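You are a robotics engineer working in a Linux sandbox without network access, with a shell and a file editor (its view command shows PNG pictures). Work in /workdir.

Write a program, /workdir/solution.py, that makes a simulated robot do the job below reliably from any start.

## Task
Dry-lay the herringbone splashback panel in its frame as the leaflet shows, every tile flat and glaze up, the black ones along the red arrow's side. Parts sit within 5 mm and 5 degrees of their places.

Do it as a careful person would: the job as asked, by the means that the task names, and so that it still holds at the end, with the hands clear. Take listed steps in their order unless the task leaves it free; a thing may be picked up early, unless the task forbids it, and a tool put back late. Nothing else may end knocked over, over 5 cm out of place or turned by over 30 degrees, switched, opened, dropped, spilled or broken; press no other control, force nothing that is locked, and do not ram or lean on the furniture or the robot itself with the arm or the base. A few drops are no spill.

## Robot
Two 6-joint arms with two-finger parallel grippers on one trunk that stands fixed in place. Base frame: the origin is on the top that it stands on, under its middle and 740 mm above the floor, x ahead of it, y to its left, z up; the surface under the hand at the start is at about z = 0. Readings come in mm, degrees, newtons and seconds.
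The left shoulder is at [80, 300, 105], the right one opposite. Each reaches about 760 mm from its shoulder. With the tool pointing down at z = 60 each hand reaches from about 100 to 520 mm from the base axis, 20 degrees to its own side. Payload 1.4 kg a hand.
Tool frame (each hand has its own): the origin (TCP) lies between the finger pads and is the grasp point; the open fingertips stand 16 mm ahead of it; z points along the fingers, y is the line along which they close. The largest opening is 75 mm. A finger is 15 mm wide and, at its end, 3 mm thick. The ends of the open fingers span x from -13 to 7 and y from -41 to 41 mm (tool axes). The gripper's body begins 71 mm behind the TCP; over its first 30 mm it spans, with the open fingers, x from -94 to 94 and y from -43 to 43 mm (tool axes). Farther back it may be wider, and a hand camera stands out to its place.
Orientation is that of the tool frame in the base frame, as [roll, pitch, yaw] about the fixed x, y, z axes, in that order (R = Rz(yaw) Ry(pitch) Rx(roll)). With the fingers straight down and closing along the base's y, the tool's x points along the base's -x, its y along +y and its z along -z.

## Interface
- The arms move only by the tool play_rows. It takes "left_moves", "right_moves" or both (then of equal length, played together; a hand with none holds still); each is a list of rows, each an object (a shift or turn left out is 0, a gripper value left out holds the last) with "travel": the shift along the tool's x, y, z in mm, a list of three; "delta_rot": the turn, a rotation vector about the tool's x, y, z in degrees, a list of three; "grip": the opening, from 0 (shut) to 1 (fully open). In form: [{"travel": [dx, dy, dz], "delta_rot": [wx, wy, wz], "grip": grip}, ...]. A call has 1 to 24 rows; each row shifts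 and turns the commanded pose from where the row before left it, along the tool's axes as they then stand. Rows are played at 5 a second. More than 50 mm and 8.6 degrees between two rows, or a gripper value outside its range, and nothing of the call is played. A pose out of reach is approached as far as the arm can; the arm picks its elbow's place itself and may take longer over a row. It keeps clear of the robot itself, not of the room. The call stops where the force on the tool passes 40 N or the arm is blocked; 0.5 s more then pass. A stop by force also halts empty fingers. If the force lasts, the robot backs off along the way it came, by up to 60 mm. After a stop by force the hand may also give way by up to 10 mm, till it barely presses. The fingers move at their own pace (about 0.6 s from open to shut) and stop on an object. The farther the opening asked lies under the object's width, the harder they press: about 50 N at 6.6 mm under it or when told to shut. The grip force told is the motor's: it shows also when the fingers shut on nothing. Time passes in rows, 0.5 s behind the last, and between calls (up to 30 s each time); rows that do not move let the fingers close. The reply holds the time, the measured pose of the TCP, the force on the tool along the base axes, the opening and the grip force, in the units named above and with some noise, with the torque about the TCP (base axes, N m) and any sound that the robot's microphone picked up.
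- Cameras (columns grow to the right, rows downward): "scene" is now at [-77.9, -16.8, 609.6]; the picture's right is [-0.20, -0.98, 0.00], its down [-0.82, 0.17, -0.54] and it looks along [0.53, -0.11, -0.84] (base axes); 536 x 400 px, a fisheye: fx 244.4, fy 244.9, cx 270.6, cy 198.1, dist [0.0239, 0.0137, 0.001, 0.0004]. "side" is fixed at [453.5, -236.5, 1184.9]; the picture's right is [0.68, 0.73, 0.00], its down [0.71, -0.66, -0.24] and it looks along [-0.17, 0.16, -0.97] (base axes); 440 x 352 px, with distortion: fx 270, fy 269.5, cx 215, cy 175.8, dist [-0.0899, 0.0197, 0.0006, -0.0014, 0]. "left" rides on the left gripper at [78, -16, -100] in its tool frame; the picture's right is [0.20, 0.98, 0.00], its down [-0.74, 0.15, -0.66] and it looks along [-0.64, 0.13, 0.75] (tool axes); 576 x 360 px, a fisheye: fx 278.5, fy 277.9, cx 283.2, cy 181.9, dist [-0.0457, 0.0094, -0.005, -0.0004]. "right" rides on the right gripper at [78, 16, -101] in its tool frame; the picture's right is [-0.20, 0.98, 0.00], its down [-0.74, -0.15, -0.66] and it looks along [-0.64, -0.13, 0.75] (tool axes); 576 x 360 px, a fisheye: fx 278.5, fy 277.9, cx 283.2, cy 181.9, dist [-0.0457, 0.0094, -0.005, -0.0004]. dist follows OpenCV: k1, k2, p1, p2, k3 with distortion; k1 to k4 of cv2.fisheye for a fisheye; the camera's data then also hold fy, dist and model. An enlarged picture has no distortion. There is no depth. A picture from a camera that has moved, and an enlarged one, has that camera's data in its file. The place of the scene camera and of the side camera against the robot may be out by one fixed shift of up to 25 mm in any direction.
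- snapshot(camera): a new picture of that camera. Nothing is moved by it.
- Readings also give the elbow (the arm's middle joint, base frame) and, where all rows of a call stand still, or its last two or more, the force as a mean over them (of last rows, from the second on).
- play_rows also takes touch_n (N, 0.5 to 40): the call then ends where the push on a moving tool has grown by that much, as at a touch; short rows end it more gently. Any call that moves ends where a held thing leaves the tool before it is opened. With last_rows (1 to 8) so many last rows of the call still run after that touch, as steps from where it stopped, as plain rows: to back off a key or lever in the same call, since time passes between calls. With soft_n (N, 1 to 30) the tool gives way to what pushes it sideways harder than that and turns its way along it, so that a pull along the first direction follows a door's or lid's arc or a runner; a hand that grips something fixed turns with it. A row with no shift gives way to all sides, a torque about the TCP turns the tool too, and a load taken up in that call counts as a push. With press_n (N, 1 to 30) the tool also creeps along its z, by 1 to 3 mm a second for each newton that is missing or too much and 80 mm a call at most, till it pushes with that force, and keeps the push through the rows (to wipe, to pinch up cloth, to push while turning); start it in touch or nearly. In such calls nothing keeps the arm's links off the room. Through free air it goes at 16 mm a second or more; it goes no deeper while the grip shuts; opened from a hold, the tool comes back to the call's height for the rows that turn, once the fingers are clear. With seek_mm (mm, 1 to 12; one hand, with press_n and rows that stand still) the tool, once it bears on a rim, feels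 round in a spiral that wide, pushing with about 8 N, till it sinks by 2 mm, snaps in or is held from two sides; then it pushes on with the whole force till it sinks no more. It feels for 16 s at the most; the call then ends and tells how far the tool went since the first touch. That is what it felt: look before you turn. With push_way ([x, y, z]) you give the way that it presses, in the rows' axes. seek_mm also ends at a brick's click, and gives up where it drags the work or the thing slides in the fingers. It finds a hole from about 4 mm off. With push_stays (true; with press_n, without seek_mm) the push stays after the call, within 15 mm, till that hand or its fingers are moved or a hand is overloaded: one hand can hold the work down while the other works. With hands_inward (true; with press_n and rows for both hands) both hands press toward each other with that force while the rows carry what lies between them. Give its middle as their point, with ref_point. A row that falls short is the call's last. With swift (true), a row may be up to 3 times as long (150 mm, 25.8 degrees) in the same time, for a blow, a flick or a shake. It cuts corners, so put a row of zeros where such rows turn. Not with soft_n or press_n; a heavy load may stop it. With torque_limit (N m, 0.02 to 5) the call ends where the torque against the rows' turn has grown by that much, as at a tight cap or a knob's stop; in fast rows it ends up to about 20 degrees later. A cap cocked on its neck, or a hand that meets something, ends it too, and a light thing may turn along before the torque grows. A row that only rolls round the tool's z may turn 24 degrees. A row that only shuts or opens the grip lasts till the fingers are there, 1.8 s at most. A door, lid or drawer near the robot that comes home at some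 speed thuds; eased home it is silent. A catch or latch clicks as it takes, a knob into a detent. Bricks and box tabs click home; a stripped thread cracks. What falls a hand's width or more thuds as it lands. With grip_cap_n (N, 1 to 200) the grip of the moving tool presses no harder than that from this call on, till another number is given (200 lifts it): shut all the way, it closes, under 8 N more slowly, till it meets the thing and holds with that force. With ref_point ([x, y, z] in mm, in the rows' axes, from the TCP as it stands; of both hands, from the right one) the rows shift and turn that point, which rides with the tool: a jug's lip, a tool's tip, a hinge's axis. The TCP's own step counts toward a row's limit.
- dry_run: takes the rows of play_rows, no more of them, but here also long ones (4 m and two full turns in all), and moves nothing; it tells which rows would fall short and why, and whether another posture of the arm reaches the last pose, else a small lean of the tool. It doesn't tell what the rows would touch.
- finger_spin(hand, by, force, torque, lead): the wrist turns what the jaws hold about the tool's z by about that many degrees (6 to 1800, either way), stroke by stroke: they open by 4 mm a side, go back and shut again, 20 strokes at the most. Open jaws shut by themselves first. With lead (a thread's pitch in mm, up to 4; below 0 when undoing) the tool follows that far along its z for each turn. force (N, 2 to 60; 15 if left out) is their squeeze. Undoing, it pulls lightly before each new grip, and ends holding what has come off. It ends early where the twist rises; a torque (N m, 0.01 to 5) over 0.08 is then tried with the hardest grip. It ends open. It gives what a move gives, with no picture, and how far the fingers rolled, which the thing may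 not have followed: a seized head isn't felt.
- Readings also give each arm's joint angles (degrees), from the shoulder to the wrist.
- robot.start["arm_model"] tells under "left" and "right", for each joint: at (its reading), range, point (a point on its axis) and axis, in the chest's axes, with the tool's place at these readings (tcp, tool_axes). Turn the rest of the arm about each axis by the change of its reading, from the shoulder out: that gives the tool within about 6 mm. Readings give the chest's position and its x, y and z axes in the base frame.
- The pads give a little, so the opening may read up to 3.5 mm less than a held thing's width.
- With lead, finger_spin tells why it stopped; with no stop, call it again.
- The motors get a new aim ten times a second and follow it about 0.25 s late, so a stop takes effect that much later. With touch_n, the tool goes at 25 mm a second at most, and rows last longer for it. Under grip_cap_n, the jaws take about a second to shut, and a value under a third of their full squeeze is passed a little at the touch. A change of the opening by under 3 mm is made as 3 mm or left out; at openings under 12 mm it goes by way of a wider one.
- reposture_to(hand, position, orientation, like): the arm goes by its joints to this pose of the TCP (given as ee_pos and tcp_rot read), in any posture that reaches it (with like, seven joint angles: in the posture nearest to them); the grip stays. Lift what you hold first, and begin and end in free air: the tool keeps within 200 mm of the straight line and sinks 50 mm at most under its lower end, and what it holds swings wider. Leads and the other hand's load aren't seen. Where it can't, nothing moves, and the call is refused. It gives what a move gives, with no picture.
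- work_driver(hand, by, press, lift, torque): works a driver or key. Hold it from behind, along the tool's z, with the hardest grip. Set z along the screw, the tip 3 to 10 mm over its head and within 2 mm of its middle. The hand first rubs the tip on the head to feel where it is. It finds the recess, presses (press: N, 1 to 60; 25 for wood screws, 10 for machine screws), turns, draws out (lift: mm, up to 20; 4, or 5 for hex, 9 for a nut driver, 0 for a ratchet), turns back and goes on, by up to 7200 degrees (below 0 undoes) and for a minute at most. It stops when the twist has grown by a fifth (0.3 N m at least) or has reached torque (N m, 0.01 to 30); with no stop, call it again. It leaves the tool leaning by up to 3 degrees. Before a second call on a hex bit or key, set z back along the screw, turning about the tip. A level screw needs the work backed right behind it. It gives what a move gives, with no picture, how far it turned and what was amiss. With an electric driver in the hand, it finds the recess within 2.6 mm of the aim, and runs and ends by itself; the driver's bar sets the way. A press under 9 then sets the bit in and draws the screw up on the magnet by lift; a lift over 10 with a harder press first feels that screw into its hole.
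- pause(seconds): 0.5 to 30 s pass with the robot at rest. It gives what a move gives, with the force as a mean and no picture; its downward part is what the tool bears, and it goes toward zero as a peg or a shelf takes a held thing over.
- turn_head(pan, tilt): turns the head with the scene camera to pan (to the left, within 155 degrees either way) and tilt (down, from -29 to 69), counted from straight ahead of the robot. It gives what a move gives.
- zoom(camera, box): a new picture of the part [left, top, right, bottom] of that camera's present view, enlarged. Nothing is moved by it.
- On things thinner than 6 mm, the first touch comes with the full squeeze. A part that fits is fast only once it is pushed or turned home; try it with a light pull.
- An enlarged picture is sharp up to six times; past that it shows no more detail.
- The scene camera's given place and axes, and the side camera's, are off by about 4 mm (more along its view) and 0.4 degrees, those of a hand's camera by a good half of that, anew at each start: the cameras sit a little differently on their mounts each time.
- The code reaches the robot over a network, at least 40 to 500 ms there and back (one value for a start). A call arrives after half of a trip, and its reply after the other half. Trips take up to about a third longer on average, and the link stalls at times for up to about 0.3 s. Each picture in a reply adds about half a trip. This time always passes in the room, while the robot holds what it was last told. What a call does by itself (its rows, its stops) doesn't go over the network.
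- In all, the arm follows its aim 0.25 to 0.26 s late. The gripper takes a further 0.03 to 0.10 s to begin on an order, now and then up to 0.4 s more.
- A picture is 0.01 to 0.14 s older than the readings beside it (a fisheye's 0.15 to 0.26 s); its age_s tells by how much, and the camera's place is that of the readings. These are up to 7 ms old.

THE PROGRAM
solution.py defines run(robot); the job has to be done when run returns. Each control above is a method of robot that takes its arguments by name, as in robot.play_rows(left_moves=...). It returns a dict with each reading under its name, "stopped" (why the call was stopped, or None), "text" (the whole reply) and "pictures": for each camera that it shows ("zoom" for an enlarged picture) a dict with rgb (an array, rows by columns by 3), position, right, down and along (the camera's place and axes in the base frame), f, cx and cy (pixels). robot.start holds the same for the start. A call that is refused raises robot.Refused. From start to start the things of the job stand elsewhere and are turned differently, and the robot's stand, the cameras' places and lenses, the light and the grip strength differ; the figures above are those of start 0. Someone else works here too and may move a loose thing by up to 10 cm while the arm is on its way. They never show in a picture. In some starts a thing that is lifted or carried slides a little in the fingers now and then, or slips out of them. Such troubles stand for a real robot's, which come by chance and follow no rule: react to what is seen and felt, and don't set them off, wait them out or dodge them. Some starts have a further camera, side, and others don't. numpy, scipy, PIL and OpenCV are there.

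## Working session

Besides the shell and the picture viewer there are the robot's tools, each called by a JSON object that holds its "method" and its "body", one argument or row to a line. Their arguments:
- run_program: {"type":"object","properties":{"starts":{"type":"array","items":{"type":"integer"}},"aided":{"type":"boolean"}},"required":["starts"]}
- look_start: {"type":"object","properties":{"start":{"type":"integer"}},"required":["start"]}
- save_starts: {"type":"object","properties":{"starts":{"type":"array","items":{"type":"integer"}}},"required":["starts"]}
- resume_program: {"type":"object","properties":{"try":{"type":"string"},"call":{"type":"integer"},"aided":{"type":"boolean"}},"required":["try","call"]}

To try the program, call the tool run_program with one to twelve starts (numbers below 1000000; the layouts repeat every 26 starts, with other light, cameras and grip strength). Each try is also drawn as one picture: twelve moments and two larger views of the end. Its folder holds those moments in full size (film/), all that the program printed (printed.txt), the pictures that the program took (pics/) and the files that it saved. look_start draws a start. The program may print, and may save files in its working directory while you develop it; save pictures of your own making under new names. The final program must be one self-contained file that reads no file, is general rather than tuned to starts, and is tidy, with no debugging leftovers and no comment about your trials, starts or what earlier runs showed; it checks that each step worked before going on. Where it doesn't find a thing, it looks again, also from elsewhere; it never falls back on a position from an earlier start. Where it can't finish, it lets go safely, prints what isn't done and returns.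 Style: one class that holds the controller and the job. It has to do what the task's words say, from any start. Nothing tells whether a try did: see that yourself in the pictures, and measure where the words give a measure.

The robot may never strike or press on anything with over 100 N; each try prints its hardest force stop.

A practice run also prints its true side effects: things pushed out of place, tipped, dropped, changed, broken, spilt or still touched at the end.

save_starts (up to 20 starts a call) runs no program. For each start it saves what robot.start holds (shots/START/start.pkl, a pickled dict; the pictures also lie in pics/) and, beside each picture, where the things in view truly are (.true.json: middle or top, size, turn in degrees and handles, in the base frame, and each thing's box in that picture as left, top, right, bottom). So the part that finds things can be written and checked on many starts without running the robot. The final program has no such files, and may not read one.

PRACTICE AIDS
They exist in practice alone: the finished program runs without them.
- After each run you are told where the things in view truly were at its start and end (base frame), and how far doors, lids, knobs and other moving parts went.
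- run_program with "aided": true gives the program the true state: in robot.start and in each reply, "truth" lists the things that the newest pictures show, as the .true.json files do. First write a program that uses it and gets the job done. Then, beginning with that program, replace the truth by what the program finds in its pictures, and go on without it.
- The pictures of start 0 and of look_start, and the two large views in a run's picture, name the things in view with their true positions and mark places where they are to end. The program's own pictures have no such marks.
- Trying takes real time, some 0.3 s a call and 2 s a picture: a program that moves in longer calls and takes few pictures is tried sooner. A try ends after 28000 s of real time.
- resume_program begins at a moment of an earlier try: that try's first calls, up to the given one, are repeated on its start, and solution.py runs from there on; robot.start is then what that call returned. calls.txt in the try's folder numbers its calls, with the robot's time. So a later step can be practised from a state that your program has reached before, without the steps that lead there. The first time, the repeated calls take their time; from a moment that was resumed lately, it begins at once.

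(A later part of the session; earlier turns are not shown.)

```bash
cd /workdir && cat src/d*.py
```

```text
    # ---------------------------------------------------------------- the map of the bench

    @staticmethod
    def footprint(tile, pose=None, margin=0.0):
        length, width, _ = TILE[tile.kind]
        return rectangle(tile.pose if pose is None else pose, length + 2 * margin, width + 2 * margin)

    def frame_footprint(self):
        return rectangle(self.frame.pose, *(2 * (OPENING + BATTEN)))

    def battens(self):
        return [rectangle(self.frame.pose @ shift(*(low + high)[:2] / 2), *(high - low)[:2]) for low, high in self.solids('frame')]

    def feet(self):
        """The outlines of the robot's feet on the bench."""
        return [rectangle(shift(*arm.base[:2]), 70, 195) for arm in self.arms] + [rectangle(shift(*MAST[0]), 90, 90)]

    def obstacles(self, but):
        """The outline and the top of everything that lies on the bench, but for one tile."""
        return [(outline, BATTEN_TOP) for outline in self.battens()] + [(outline, 5.0) for outline in self.feet()] + [
            (self.footprint(tile), self.footprint(tile)[:, 2].max() + TILE[tile.kind][2]) for tile in self.tiles if tile is not but]

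    def survey(self):
        """Looks the bench over with the scene camera, both arms out of the way."""
        swing = next(self.park_swings)
        for arm in self.arms:
            self.park(arm, swing)
        views = [self.scene_view([x, y, 0]) for x in (30, 450) for y in (-480, 0, 480)]
        if self.frame is None:
            self.find_frame(views)
        plan = self.from_above(views, MAP_LOW, MAP_HIGH, 12)
        self.map_bench(plan)
        self.map_tiles(views, plan)

    def find_frame(self, views):
        """Finds the frame and its arrow; the frame's known size also sets the scene camera's height and tilt right."""
        plan = self.from_above(views, MAP_LOW, MAP_HIGH, BATTEN_TOP)
        for _, x, y, yaw in self.match(plan, 2 * OPENING, range(0, 180, 5), plan.thing, plan.wood, (-40, -2), (3, 19), 100)[:3]:
            view = self.scene_view([x, y, 0], 100)
            frame = Record(kind='frame', pose=flat(x, y, yaw), spread=spread(20, 0.01, 0.002, 4))
            result = self.fit(view, view.pose, np.diag(spread(0.1, 14, 0.5, 0.01) ** 2), [frame], (14, 10, 7, 4, 2.5, 2))
            correction = result.camera @ inverse(view.pose)
            view.pose, pose = result.camera, result.poses[0]
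            near = self.from_above([view], pose[:2, 3] - 230, pose[:2, 3] + 230, BATTEN_TOP)
            ends = [pose, pose @ turn('z', 180)]
            reds = [self.share(near, near.red, end @ shift(OPENING[0] + BATTEN / 2, 0), BATTEN, 40) for end in ends]
            if result.support[0] > 0.4 and max(reds) > 0.04 + 2 * min(reds):
                frame.pose, frame.spread = ends[int(np.argmax(reds))], FIXED
                self.frame, self.scene_correction = frame, correction @ self.scene_correction
                for other in views:
                    other.pose = correction @ other.pose
                return
        raise RuntimeError('the frame with its red arrow was not found')

    def map_bench(self, plan):
        """Notes where the bench top is, where it is bare, and how far each spot is from the standing leaflet."""
        wood = cv2.morphologyEx(np.uint8(plan.wood > 0.5), cv2.MORPH_OPEN, np.ones((15, 15), np.uint8))
        count, labels, stats, middles = cv2.connectedComponentsWithStats(wood)
        pieces = [i for i in range(1, count) if stats[i, cv2.CC_STAT_AREA] > 1500
                  and np.linalg.norm(MAP_LOW + 2 * middles[i, ::-1] - self.frame.pose[:2, 3]) < 800]
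        spots = cv2.findNonZero(np.uint8(np.isin(labels, pieces)))
        top = cv2.fillConvexPoly(np.zeros_like(wood), cv2.convexHull(spots), 1)
        things = cv2.morphologyEx(np.uint8(plan.thing > 0.5), cv2.MORPH_CLOSE, np.ones((3, 3), np.uint8)) & top
        cv2.fillConvexPoly(things, np.int32(self.cells(self.frame_footprint())[::-1]).T, 0)
        outlines = cv2.findContours(things, cv2.RETR_EXTERNAL, cv2.CHAIN_APPROX_SIMPLE)[0]
        square = np.uint8(self.stencil((84, 84), yaw_of(self.frame.pose), -99, 0) > 0)
        large = cv2.morphologyEx(cv2.drawContours(things, outlines, -1, 1, -1), cv2.MORPH_OPEN, square)
        # The leaflet stands behind the frame; of what it covers in the picture, only its foot is seen in its true place.
        spots = transform(inverse(self.frame.pose), np.pad(MAP_LOW + 2 * np.argwhere(large), ((0, 0), (0, 1))))
        spots = spots[spots[:, 0] > OPENING[0]]
        beside = np.ones_like(large)
        if len(spots):
            foot = spots[spots[:, 0] < spots[:, 0].min() + 40] + [8, 0, 0]
            cells = self.cells(transform(self.frame.pose, np.vstack([foot, foot + [200, 0, 0]])))
            cv2.fillConvexPoly(beside, cv2.convexHull(np.int32(cells[::-1]).T), 0)
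        self.bench = Record(top=top > 0, bare=plan.wood > 0.5, leaflet=large > 0, to_leaflet=2 * cv2.distanceTransform(beside, cv2.DIST_L2, 5))

    def map_tiles(self, views, plan, confirmed=()):
        """Drops loose tiles from the map that are gone, and adds those that show up."""
        self.tiles = [tile for tile in self.tiles if tile.pose[2, 3] > 3 or among(tile, confirmed)
                      or self.share(plan, plan.wood, tile.pose, *np.subtract(TILE[tile.kind][:2], 8)) < 0.55]
        places = []
        for kinds, period in ((('green', 'white'), 180), (('blue',), 90), (('black',), 180)):
            found = self.match(plan, TILE[kinds[0]][:2], range(0, period, 10), plan.thing, plan.wood)
            places += [(score, kind, flat(x, y, yaw)) for score, x, y, yaw in found if score > 0.45 for kind in kinds]
        settled = [self.footprint(tile) for tile in self.tiles if tile.spread is PERCHED] + [self.footprint(tile) for tile in confirmed]
        for score, kind, pose in sorted(places, key=lambda place: -place[0]):
            tile = Record(kind=kind, pose=pose, spread=spread(8, 0.005, 0.005, 6), slot=None)
            core = self.footprint(tile, margin=-7)
            # The small tiles are told by their shape alone, where that is clear: glare may take all of their colour.
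            plain = score > {'black': 0.8, 'blue': 0.92}.get(kind, 1)
            if (any(gap(core, outline) < 0 for outline in [self.frame_footprint()] + settled)
                    or any(gap(self.footprint(tile, margin=-10), outline) < -12 for outline in self.feet())
                    or self.bench.to_leaflet[self.cells(pose[:3, 3])] < 8 or not (plain or self.has_colour(plan, kind, pose))
                    or self.share(plan, plan.seen, pose, *np.add(TILE[kind][:2], 14)) < 0.86):
                continue
            view = max(views, key=lambda view: self.in_sight(view, self.pixels(view, core)).sum()
                       - np.abs(self.pixels(view, pose[:3, 3]) / len(view.rgb) - 0.5).max())
            result = self.fit(view, view.pose, np.diag(spread(0.002, 4, 0.0005, 0.0005) ** 2), [tile], (8, 5, 3, 2))
            if result.support[0] < (0.4 if plain else 0.6) or result.sides[0] < (2 if plain else 3 if kind == 'black' else 4):
                continue
            tile.pose, tile.spread = result.poses[0], LOOSE
            settled.append(self.footprint(tile))
            known = [other for other in self.tiles
                     if other.spread is LOOSE and gap(self.footprint(other), self.footprint(tile, margin=-7)) < 0]
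            same = next((other for other in known if other.kind in (kind, 'green' if kind == 'white' else kind)), None)
            self.tiles = [other for other in self.tiles if other is same or not among(other, known)]
            if same is None:
                self.tiles.append(tile)
            elif self.misplacement(same, tile.pose) > 7:
                same.pose = min(self.alike_poses(kind, tile.pose), key=lambda alike: abs(wrapped(yaw_of(alike) - yaw_of(same.pose))))

    @staticmethod
    def alike_poses(kind, pose):
        """The poses in which a tile looks the same."""
        return [pose @ turn('z', yaw) for yaw in range(0, 360, 90 if kind == 'blue' else 180)]

    def misplacement(self, tile, pose):
        """How far the tile's worst corner is from lying at this pose, seen from above."""
        return min(np.linalg.norm((self.footprint(tile) - self.footprint(tile, alike))[:, :2], axis=1).max()
                   for alike in self.alike_poses(tile.kind, pose))

    def loose_tiles(self, kind):
        return [tile for tile in self.tiles if tile.kind == kind and tile.slot is None]

    def forget(self, tile):
        self.tiles = [other for other in self.tiles if other is not tile]
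        if tile.slot is not None:
            tile.slot.tile, tile.slot = None, None

    def lose(self, arm, tile):
        """Takes a tile off the map; this arm is to look for it."""
        self.forget(tile)
        arm.lost = tile

    @staticmethod
    def stray(kind, pose):
        """A tile that is not on the map, but may lie about here."""
        return Record(kind=kind, pose=pose, spread=LOOSE, slot=None)

    def without_things(self, cells, but=None):
        """These cells of the map, less those that the frame, the tiles and the robot take up."""
        cells = np.uint8(cells)
        for outline in [self.frame_footprint()] + [outline for outline, _ in self.obstacles(but)]:
            cv2.fillConvexPoly(cells, np.int32(self.cells(outline)[::-1]).T, 0)
        return cells

    def resting(self, tile, pose):
        """The pose in which a tile comes to rest at this place, on whatever lies there."""
        level = flat(*pose[:2, 3], yaw_of(pose))
        length, width, _ = TILE[tile.kind]
        spots = np.array(list(itertools.product(np.linspace(-1, 1, 21) * (length / 2 - 2), np.linspace(-1, 1, 11) * (width / 2 - 2), [1])))
        points, heights = transform(level, spots)[:, :2], np.zeros(len(spots))
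        for outline, top in self.obstacles(tile) + [(self.frame_footprint(), BOARD)]:
            if gap(outline, self.footprint(tile, level)) < 0:
                heights = np.maximum(heights, [top * (cv2.pointPolygonTest(np.float32(outline[:, :2]), point, False) > 0) for point in points])
        along, across, z = linprog([0, 0, 1], -spots, -heights, bounds=(None, None)).x
        return level @ shift(0, 0, z) @ turn('y', -math.degrees(math.atan(along))) @ turn('x', math.degrees(math.atan(across)))

    def search(self, kind):
        """Looks for such a tile with the hands: where the map does not explain the bench, where one fell, and in the frame."""
        visits = np.zeros(self.bench.top.shape, int)
        cells = MAP_LOW + 2 * np.indices(visits.shape).transpose(1, 2, 0)
        while not self.loose_tiles(kind):
            unclear = self.without_things(self.bench.top & ~self.bench.bare & ~self.bench.leaflet)
            unclear = cv2.GaussianBlur(np.float32(cv2.erode(unclear, np.ones((7, 7)))), (0, 0), 12)
            cell = np.unravel_index(np.argmax((unclear > 0.06) * (3 + unclear / 2 - visits)), visits.shape)
            if unclear[cell] <= 0.06 or visits[cell] >= 3:
                break
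            stations = self.stations(cells[cell], 100)[visits[cell]:]
            visits += np.linalg.norm(cells - cells[cell], axis=-1) < 70
            if stations:
                self.attempt('search', lambda: self.look_from(*stations[0]))
        halves = [self.stray(kind, self.frame.pose @ shift(0, side * OPENING[1] / 2)) for side in (1, -1)]
        for tile in self.fallen[::-1] + halves:
            if tile.kind == kind and not self.loose_tiles(kind):
                arm = min(self.arms, key=lambda arm: math.dist(arm.base[:2], tile.pose[:2, 3]))
                arm.lost = self.stray(kind, tile.pose)
                self.find_lost(arm)

    # ---------------------------------------------------------------- looking with a hand

    def take_turn(self, arm):
        """Clears the way for this arm and, the first time, gets to know it."""
        self.park(self.arms[1 - arm.index])
        self.rise(arm)
        if not arm.calibrated:
            self.calibrate(arm)

    def calibrate(self, arm):
        """Measures the camera against the fingertips, and the arm's error against the things on the bench."""
        marks = [tile.pose[:3, 3] for tile in self.tiles] + list(self.frame_footprint()) * 2
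        stations = [self.about_base(arm, swing, radius, 85) for swing in range(-100, 101, 20) for radius in (240, 320, 400)]
        stations = sorted((tool for tool in stations if self.within_reach(arm, tool, 2)), key=lambda tool: -sum(
            math.exp(-(np.linalg.norm(mark[:2] - tool[:2, 3]) / 130) ** 2) for mark in marks))
        earlier, looks = None, 0
        for number, tool in enumerate(stations[:9]):
            self.travel(arm, tool, FULL_OPENING)
            if arm.lens is arm.mount:
                place = self.find_fingertips(arm)
                if place is not None and earlier is not None and np.linalg.norm(place - earlier) < 0.8:
                    arm.lens = make_pose(arm.mount[:3, :3], place)
                earlier = place
            if arm.lens is not arm.mount or number > 5:
                looks += self.look(arm).trusted
            if looks >= 2:
                break
        arm.calibrated = True

    def look_from(self, arm, tool):
        self.take_turn(arm)
        self.travel(arm, tool, FULL_OPENING)
        return self.look(arm, explore=230)

    def viewpoints(self, arm, point, height):
        """Poses at this height from which the hand's camera sees a point of the bench past the fingers."""
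        outward = math.degrees(math.atan2(point[1] - arm.base[1], point[0] - arm.base[0]))
        tools = [flat(*point[:2], yaw, height) @ shift(x - 4 * lean, y) @ turn('y', 180 - lean) for lean in (0, 20, 35)
                 for yaw in (yaw_of(arm.reading), outward) for x, y in ((60, 0), (30, 80), (30, -80), (-50, 0))]
        return [tool for tool in tools if self.within_reach(arm, tool, 8)]

    def stations(self, point, height):
        """The viewpoints of both arms, as (arm, pose), those of the nearer arm first."""
        arms = sorted(self.arms, key=lambda arm: math.dist(arm.base[:2], point[:2]))
        return [(arm, tool) for arm in arms for tool in self.viewpoints(arm, point, height)]

    def lock(self, arm, view, things):
        """Fits a hand's picture to the map; where much of the map disagrees, also as if the arm's error had been misjudged."""
        to_pose = self.error_map(arm, arm.reading)
        resting = np.array([thing is not arm.held for thing in things])

        def fit(doubt, *settings):
            result = self.fit(view, view.tool, to_pose @ doubt @ to_pose.T, things, *settings)
            strayed = np.array([math.dist(pose[:2, 3], thing.pose[:2, 3]) for thing, pose in zip(things, result.poses)])
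            result.scores = resting * result.agreeing / (1 + (strayed / 11) ** 4)
            result.score, result.doubt = result.scores.sum(), doubt
            result.trusted = result.score > max(24, 0.45 * result.points[resting].sum())
            result.doubtful = not result.trusted and result.points[resting].sum() > 60
            return result

        best = first = fit(arm.doubt)
        if first.score < 0.7 * first.points[resting].sum() or not arm.calibrated:
            for start in self.starts(view, things):
                other = fit(arm.doubt + ARM_DOUBT / 2, (10, 7, 4, 2.5, 1.5, 1.2), start)
                witnesses = other.scores > np.maximum(0.6 * other.points, 15)
                if other.trusted and other.score > max(best.score, 1.15 * first.score + 10) and witnesses[0] + witnesses.sum() > 1:
                    best = other
        arm.doubt = best.doubt
        return best

    def starts(self, view, things):
        """Changes of the tool's estimate that would make a mapped thing meet a like thing in the picture."""
        middle = view.tool[:2, 3]
        plan = self.from_above([view], middle - 260, middle + 260, 14)
        starts = []
        for thing in sorted(things, key=lambda thing: (thing is not self.frame) * math.dist(thing.pose[:2, 3], middle)):
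            yaws = yaw_of(thing.pose) + np.arange(-6, 7, 3)
            if thing is self.frame:
                places = self.match(plan, 2 * OPENING, yaws, plan.thing, plan.wood, (-20, -2), (3, 19))
            elif thing.spread is LOOSE and len(starts) < 4:
                places = [place for place in self.match(plan, TILE[thing.kind][:2], yaws, plan.thing, plan.wood) if place[0] > 0.4]
            else:
                continue
            starts += [change_between(view.tool, thing.pose @ inverse(flat(x, y, yaw)) @ view.tool)
                       for _, x, y, yaw in places if math.dist(thing.pose[:2, 3], (x, y)) < 55][:1]
        return starts

    def look(self, arm, focus=None, explore=0):
        """Takes a picture with the hand and brings the arm's error and the poses of the things in it up to date.

        The result tells whether the picture could be trusted, which tiles were clear in it, and how much of the focus's outline agrees.
        """
        view = self.hand_view(arm)
        if arm.held is not None:
            arm.held.pose = view.tool @ arm.grasp
        things = [self.frame] + [tile for tile in self.tiles if np.linalg.norm(tile.pose[:2, 3] - view.tool[:2, 3]) < 230]
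        result = self.lock(arm, view, things)
        result.view, result.focus, result.focus_support, result.focus_hidden, result.clear = view, 0.0, 0.0, False, []
        if result.trusted:
            self.learn_error(arm, result.change, result.covariance)
            view.pose = result.camera
        confirmed = []
        for index, (thing, pose, support, pinned) in enumerate(zip(things, result.poses, result.support, result.pinned)):
            if thing is arm.held:
                self.update_hold(arm, arm.lens @ inverse(result.camera) @ pose, support)
            elif result.trusted and thing is not self.frame:
                if thing.kind == 'black' and thing.spread is LAID:
                    pose = self.drawn_back(pose, thing.pose, 1)
                plain = thing.kind != 'black' and support * pinned * result.shown[index] > 0.45
                credible = thing is focus or plain or not self.leaves_place(thing, pose)
                if credible and support > 0.4 and pinned > 0.2:
                    thing.pose = pose
                if credible and min(support, 1.5 * pinned) > 0.7:
                    result.clear.append(thing)
                if thing.spread is LOOSE and support > 0.6 and result.sides[index] > 2:
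                    confirmed.append(thing)
            if thing is focus:
                result.focus_hidden = result.points[index] < 30
                if result.trusted or thing is arm.held:
                    result.focus, result.focus_support, result.focus_doubt = min(support, 1.5 * pinned), support, result.doubts[index]
        if explore:
            if arm.held is not None:
                self.cover(view, transform(arm.held.pose, CUBE * np.add(TILE[arm.held.kind], 4) / 2 + 7 * UP))
            self.explore(view, explore, confirmed)
        return result

    @staticmethod
    def drawn_back(pose, earlier, part):
        """Takes back this part of a shift along the length: the ends of a black tile in the frame are hard to make out."""
        return pose @ shift(part * (inverse(pose) @ earlier)[0, 3], 0)

    def leaves_place(self, tile, pose):
        """Whether this pose takes a laid tile well away from its place, which only a clear sight of it may do."""
        return tile.spread is LAID and math.dist(pose[:2, 3], (self.frame.pose @ tile.slot.aim)[:2, 3]) > 3 and self.misplacement(tile, pose) > 1.5

    def update_hold(self, arm, hold, support):
        """Takes over how the tile is seen to sit in the fingers; a larger change only where no other edges are near it."""
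        outline = self.footprint(arm.held)
        if support > 0.35 and size_of(change_between(arm.grasp, hold)) < 3:
            arm.hold = hold
        elif support > 0.5 and all(top < outline[:, 2].min() - 5 or gap(outline, other) > 6 for other, top in self.obstacles(arm.held)):
            arm.hold = arm.grasp = hold
        arm.held.pose = self.true_pose(arm) @ arm.hold

    def explore(self, view, reach, confirmed):
        """Maps what a hand's picture shows within this reach of the fingers."""
        low = np.clip(2 * np.floor((view.pose[:2, 3] + 0.6 * view.pose[2, 3] * view.pose[:2, 2] - reach) / 2), MAP_LOW, MAP_HIGH - 2 * reach)
        plan = self.from_above([view], low, low + 2 * reach, 12)
        self.map_tiles([view], plan, confirmed)
        row, column = self.cells(low)
        patch = np.s_[row:row + reach, column:column + reach]
        self.bench.bare[patch] = np.where(plan.seen, plan.wood > 0.5, self.bench.bare[patch])

    def fallen_in(self, view, tile):
        """The pose near its last known one at which this picture shows a lost tile, lying on whatever it fell on; or None."""
        eye, height, size = view.pose[:3, 3], TILE[tile.kind][2], np.multiply(GLAZE[tile.kind][:2], 2)

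        def in_picture(pose):
            return cv2.convexHull(np.float32(self.pixels(view, transform(pose, (CUBE + UP) * TILE[tile.kind] / 2))))

        guesses, fits = [], []
        for z in (14, 30):
            plan = self.from_above([view], tile.pose[:2, 3] - 160, tile.pose[:2, 3] + 160, z)
            inside = plan.black if tile.kind == 'black' else plan.thing * (1 - plan.edge)
            for _, x, y, yaw in self.match(plan, size, range(0, 180, 6), inside, plan.edge, (-99, -5), (-2, 2), 12)[:14]:
                pose = flat(x, y, yaw)
                for _ in range(3):
                    top = self.resting(tile, pose)[2, 3] + height
                    pose = flat(*(eye + ([x, y, z] - eye) * (top - eye[2]) / (z - eye[2]))[:2], yaw)
                guesses.append(pose)
        for pose in [tile.pose] + guesses:
            guess = Record(kind=tile.kind, pose=self.resting(tile, pose), spread=spread(6, 3, 4, 5))
            plan = self.from_above([view], pose[:2, 3] - 60, pose[:2, 3] + 60, guess.pose[2, 3] + height)
            if self.share(plan, getattr(plan, tile.kind), pose, *(size - 8)) < 0.3:
                continue
            result = self.fit(view, view.pose, np.diag(FIXED ** 2), [guess], (10, 7, 4, 2.5, 1.5))
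            outline = in_picture(result.poses[0])
            known = any(cv2.intersectConvexConvex(outline, in_picture(other.pose))[0] > 0.55 * cv2.contourArea(outline)
                        for other in self.tiles if other.kind == tile.kind)
            # A gap in the panel looks much like a white tile, but has an open side.
            closed = result.pinned[0] > 0.62 and result.sides[0] == 4 if tile.kind == 'white' else result.pinned[0] > 0.45
            borne = abs(result.poses[0][2, 3] - self.resting(tile, result.poses[0])[2, 3]) < 6 and tilt_of(result.poses[0]) < 35
            if closed and borne and not known and result.shown[0] > 0.55 and result.support[0] > 0.65:
                fits.append((result.support[0] * result.shown[0], result.poses[0]))
        return max(fits, key=lambda entry: entry[0])[1] if fits else None
```

```bash
cd /workdir && cat src/e*.py
```

```text
    # ---------------------------------------------------------------- planning

    @staticmethod
    def fingertips_at(pose, lean, roll=0):
        """The tool pose that puts the lowest point of the fingertips at this pose's origin."""
        corner = TIP_HALF_LENGTH * np.clip(lean * math.cos(math.radians(roll)) / 10, -1, 1)
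        return pose @ turn('y', 180 - lean) @ turn('z', roll) @ shift(-corner, 0, -TIP_AHEAD)

    def grip(self, kind, lean):
        """The tool's pose in the axes of the tile that it grips: a shallow grip, so that the fingers clear the neighbours."""
        return self.fingertips_at(shift(0, 0, TILE[kind][2] - GRIP_DEPTH[kind] - abs(lean) / 40), lean)

    def strain(self, arm, tool, lean, opening):
        """The cost of working at this pose, infinite where the arm cannot come down to it."""
        if not (self.within_reach(arm, tool, 1, opening) and self.within_reach(arm, self.raised(arm, tool, HOVER), 0, opening)):
            return math.inf
        posture = self.posture(arm, tool)
        _, _, elbow, _, tilt, roll = np.abs(np.degrees(posture.angles))
        cramped = max(0, 8 - self.room_to_body(arm, self.reading_for(arm, tool), posture.chain, opening))
        return abs(lean) * (1 if lean > 0 else 1.5) + 0.9 * max(0, 58 - elbow) + 0.3 * max(0, roll - 95) + 0.1 * tilt + 3 * cramped

    def reluctance(self, pose, key):
        """The cost of trying again at a place where a step has failed, the more so with the same arm and lean."""
        return sum(50 + 50 * (key == failed) for place, failed in self.setbacks if math.dist(place[:2, 3], pose[:2, 3]) < 15)

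    def ways(self, kind, poses, keys=None):
        """For each arm and lean that can serve a tile at one of these (cost, pose): the least cost and its pose."""
        ways = {}
        for key in keys or itertools.product((0, 1), LEANS):
            arm, lean = self.arms[key[0]], key[1]
            for extra, pose in poses:
                if math.dist(pose[:2, 3], arm.base[:2]) < 660:
                    cost = extra + self.strain(arm, pose @ self.grip(kind, lean), lean, TILE[kind][1] + 12) + self.reluctance(pose, key)
                    if cost < ways.get(key, (math.inf,))[0]:
                        ways[key] = cost, pose
        return ways

    def finger_room(self, tile, pose):
        """The free width beside a tile at this pose, on its left and on its right, where the fingertips come down."""
        _, width, height = TILE[tile.kind]
        rooms = []
        for side in (1, -1):
            tip = transform(pose, [0, side * width / 2, height - GRIP_DEPTH[tile.kind] - 1.5])
            near = [outline for outline, top in self.obstacles(tile)
                    if top > tip[2] and np.linalg.norm(outline[:, :2] - tip[:2], axis=1).min() < 200]
            rooms.append(next((room for room in (17, 14, 11, 9, 7.5) if all(
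                gap(rectangle(pose @ shift(1, side * (width + room) / 2), 28, room), outline) > 0 for outline in near)), 0))
        return rooms

    def ways_to_take(self, tile, pose=None):
        poses = [(min(self.finger_room(tile, alike)), alike) for alike in self.alike_poses(tile.kind, tile.pose if pose is None else pose)]
        return self.ways(tile.kind, [(4 * max(0, 14 - room), alike) for room, alike in poses if room])

    def ways_to_lay(self, slot):
        poses = self.alike_poses(slot.kind, self.frame.pose @ slot.aim)
        ways = self.ways(slot.kind, [(2 * self.release_height(None, slot.kind, pose, self.grip(slot.kind, 0)), pose) for pose in poses])
        # At a strong lean the camera only grazes the panel.
        return {key: (cost + 10 * max(0, key[1] - 20) - self.reluctance(pose, None), pose) for key, (cost, pose) in ways.items()}

    def release_height(self, tile, kind, pose, tool_in_tile):
        """How far above this pose a tile has to be let go so that the opening fingers stay above what is beside it."""
        height = 0.0
        for side in (1, -1):
            corners = [[x, side * (TILE[kind][1] + TIP_THICKNESS) / 2, TIP_AHEAD] for x in (-TIP_HALF_LENGTH, TIP_HALF_LENGTH)]
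            tips = transform(pose @ tool_in_tile, corners)
            swept = rectangle(flat(*tips.mean(0)[:2], yaw_of(pose)) @ shift(0, 2.5 * side), 28, 8)
            height = max([height] + [top + 0.9 - tips[:, 2].min() for outline, top in self.obstacles(tile) if gap(swept, outline) < 0])
        return height

    def free_spots(self, tile):
        """Poses at which this tile could lie on the bare bench with room for the fingers."""
        free = self.without_things(self.bench.bare & self.bench.top, tile)
        room = 2 * cv2.distanceTransform(cv2.medianBlur(free, 7), cv2.DIST_L2, 5)
        length, width, _ = TILE[tile.kind]
        spine = np.linspace(-1, 1, 5)[:, None] * [(length - width) / 2, 0, 0]
        middles = MAP_LOW + 24 * np.argwhere(room[::12, ::12] > width / 2 + 17)
        poses = (flat(x, y, yaw) for x, y in middles for yaw in range(0, 90 if tile.kind == 'blue' else 180, 30))
        return [pose for pose in poses if room[self.cells(transform(pose, spine))].min() > width / 2 + 17
                and room[self.cells(self.footprint(tile, pose))].min() > 12]

    def plan_relay(self, tile, takes, lays, target):
        """The best spot to put a tile down so that it can be taken again in a way that reaches its place."""
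        givers = sorted(takes, key=lambda key: takes[key][0])
        givers = [key for key in givers if sum(other[0] == key[0] for other in givers[:givers.index(key)]) < 2]
        bases = [self.arms[index].base[:2] for index in {key[0] for key in lays}]

        def detour(pose):
            reach = [min(math.dist(pose[:2, 3], base) for base in group) for group in (bases, [self.arms[key[0]].base[:2] for key in givers])]
            return 0.03 * (math.dist(pose[:2, 3], tile.pose[:2, 3]) + math.dist(pose[:2, 3], target[:2, 3])) \
                + sum(0.25 * max(0, radius - 400) + 0.25 * max(0, 220 - radius) for radius in reach)

        plans = []
        for spot in sorted(self.free_spots(tile), key=detour)[:400]:
            poses = [(0, pose) for pose in self.alike_poses(tile.kind, spot)]
            puts = self.ways(tile.kind, poses, givers)
            if puts and self.misplacement(tile, spot) > 25:
                onward = min([cost + lays[key][0] for key, (cost, _) in self.ways(tile.kind, poses, list(lays)).items()] or [300])
                plans += [(takes[key][0] + cost + onward + detour(spot), key, pose) for key, (cost, pose) in puts.items()]
            if sum(plan[0] < 300 for plan in plans) > 12:
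                break
        return min(plans, key=lambda plan: plan[0], default=None)

    def plan_touch(self, tile, point, way, normal=None):
        """How to draw the shut fingers along a way from a point of a tile (all in its axes): cost, arm, tool pose; or None.

        Only upright fingers take a tile along by pressing on it. Behind the side with a given normal they may also lean,
        and with the hand turned on its side they reach farthest.
        """
        manners = [(0, 0, aside) for aside in (0, 45, -45, 90, -90)]
        if normal is not None:
            manners += [(lean, roll, aside) for lean in (12, 24, 34, 42, 48, 54) for roll in (0, 90, -90) for aside in (0, 20, -20)]
        outlines = [outline for outline, top in self.obstacles(tile) if top > tile.pose[2, 3] + 2]
        size, plans = np.array(TILE[tile.kind]), []
        for arm, (lean, roll, aside) in itertools.product(self.arms, manners):
            x, y, _ = point - transform(inverse(tile.pose), arm.base)
            tip = flat(*point[:2], math.degrees(math.atan2(y, x)) + aside, size[2] - 5.5 if lean > 45 else point[2])
            tool = self.fingertips_at(tip, lean, roll)
            if normal is not None:
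                low = transform(tool, SHUT_FINGERS)
                low = low[low[:, 2] < size[2] + 1]
                facing = low[(np.abs(np.cross(normal, low)[:, 2]) < np.abs(np.cross(normal, UP)) @ size / 2 + 5)]
                back = shift(*way / (way @ normal) * (4 + ((point - facing) @ normal).max(initial=0)))
                tool, low = back @ tool, cv2.convexHull(np.float32(transform(tile.pose @ back, low)[:, :2]))[:, 0]
            cost = self.strain(arm, tile.pose @ tool, lean, 0)
            if (cost < min([plan[0] for plan in plans] + [math.inf]) and self.within_reach(arm, tile.pose @ shift(*way) @ tool, 0, 0)
                    and (normal is None or all(gap(low, outline) > 2.5 for outline in outlines))):
                plans.append((cost, arm, tool))
        return plans[-1] if plans else None

    @staticmethod
    def pushed(tile, point, way):
        """Where a tile ends up if this point of it is moved along this way (both in its axes)."""
        pose, gyration = np.eye(4), math.hypot(*TILE[tile.kind][:2]) / 2.3
        for _ in range(8):
            lever = np.cross(UP, pose[:3, :3] @ point)
            angle = lever @ way / 8 / (gyration ** 2 + lever @ lever)
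            pose = moved(pose, np.r_[way / 8 - angle * lever, angle * UP])
        return tile.pose @ pose

    def shortfall(self, pose):
        """How far a tile lies beyond the circle within which a hand can grip it however it is turned."""
        return min(math.dist(pose[:2, 3], arm.base[:2]) for arm in self.arms) - 485

    def slides(self, tile, point, direction):
        """Where a tile gets to if it is pushed on and on at this point: length of the way, pose, number of tiles met."""
        outlines = [(outline, min(6.0, gap(self.footprint(tile), outline)) - 1) for outline, top in self.obstacles(tile)
                    if top > tile.pose[2, 3] + 2]
        to_leaflet = min(16, self.bench.to_leaflet[self.cells(self.footprint(tile))].min() - 3)
        for length in (20, 40, 60, 80, 100):
            goal = self.pushed(tile, point, length * direction)
            outline = self.footprint(tile, goal)
            met = [other for other, least in outlines if gap(outline, other) < least]
            if (self.bench.to_leaflet[self.cells(outline)].min() < to_leaflet or any(np.ptp(other, axis=0).max() > 120 for other in met)
                    or not self.bench.top[self.cells(self.footprint(tile, goal, 15))].all()):
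                return
            yield length, goal, len(met)

    def plan_drag(self, tile):
        """How to shift a tile that no hand can grip where it lies: to where one can, or else nearer."""
        length, width, height = TILE[tile.kind]
        touches = [(height * UP, angle, None) for angle in range(0, 360, 30)]
        for angle, part, slant in itertools.product((0, 90, 180, 270), (0, 0.55, -0.55), (0, 15, -15, 30, -30)):
            point = turn('z', angle)[:3, :3] @ [-1, part, 1] * [length / 2, width / 2, 2.5]
            touches.append((point, angle + slant, -turn('z', angle)[:3, 0]))
        plans, now = [], self.shortfall(tile.pose)
        for point, angle, normal in touches:
            direction, touch, bumps, before = turn('z', angle)[:3, 0], None, 0, 150 + max(now, 0)
            for distance, goal, met in self.slides(tile, point, direction):
                left = self.shortfall(goal)
                if left > max(now, -20) or (touch := touch or self.plan_touch(tile, point, 50 * direction, normal)) is None:
                    break
                takes = [cost for cost, _ in self.ways_to_take(tile, goal).values()]
                cost, bumps = min(takes + [150 + max(left, 0)]), bumps + met
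                # A tile tends to stop short, so the pose one step back counts too.
                if takes or now > 0 and left < now - 12:
                    key = touch[1].index, angle, normal is None
                    effort = 0.4 * touch[0] + 0.4 * abs(wrapped(angle, 90)) + 0.1 * distance + 15 * bumps + 15 * (normal is None) + self.reluctance(tile.pose, key)
                    plans.append(Record(cost=150 + (cost + before) / 2 + effort, action='drag', tile=tile, key=key, tool=touch[2],
                                        way=distance * direction, goal=goal, pressing=normal is None))
                before = cost
        return min(plans, key=lambda plan: plan.cost, default=None)

    def plan(self, slot):
        """The next thing to do for a place in the frame: lay a tile there, or first bring one within reach."""
        lays = self.ways_to_lay(slot)
        if not lays:
            raise RuntimeError('the place is out of reach')
        target = self.frame.pose @ slot.aim
        tiles = self.loose_tiles(slot.kind)
        tiles = [tile for tile in tiles if tile.pose[2, 3] > 3] or tiles
        takes = [self.ways_to_take(tile) for tile in tiles]
        plans = [Record(cost=ways[key][0] + lays[key][0] + 0.02 * math.dist(tile.pose[:2, 3], target[:2, 3]),
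                        action='lay', tile=tile, key=key, start=ways[key][1], goal=lays[key][1])
                 for tile, ways in zip(tiles, takes) for key in ways if key in lays]
        easiest = [min([cost for cost, _ in ways.values()] + [999]) for ways in takes]
        for least, tile, ways in sorted(zip(easiest, tiles, takes), key=lambda entry: entry[0]):
            if any(plan.cost < (100 if plan.action == 'lay' else 300) for plan in plans):
                break
            if ways and (relay := self.plan_relay(tile, ways, lays, target)) is not None:
                cost, key, goal = relay
                plans.append(Record(cost=cost + 60, action='relay', tile=tile, key=key, start=ways[key][1], goal=goal))
            if least > 110 and (drag := self.plan_drag(tile)) is not None:
                plans.append(drag)
        return min(plans, key=lambda plan: plan.cost, default=None)
```

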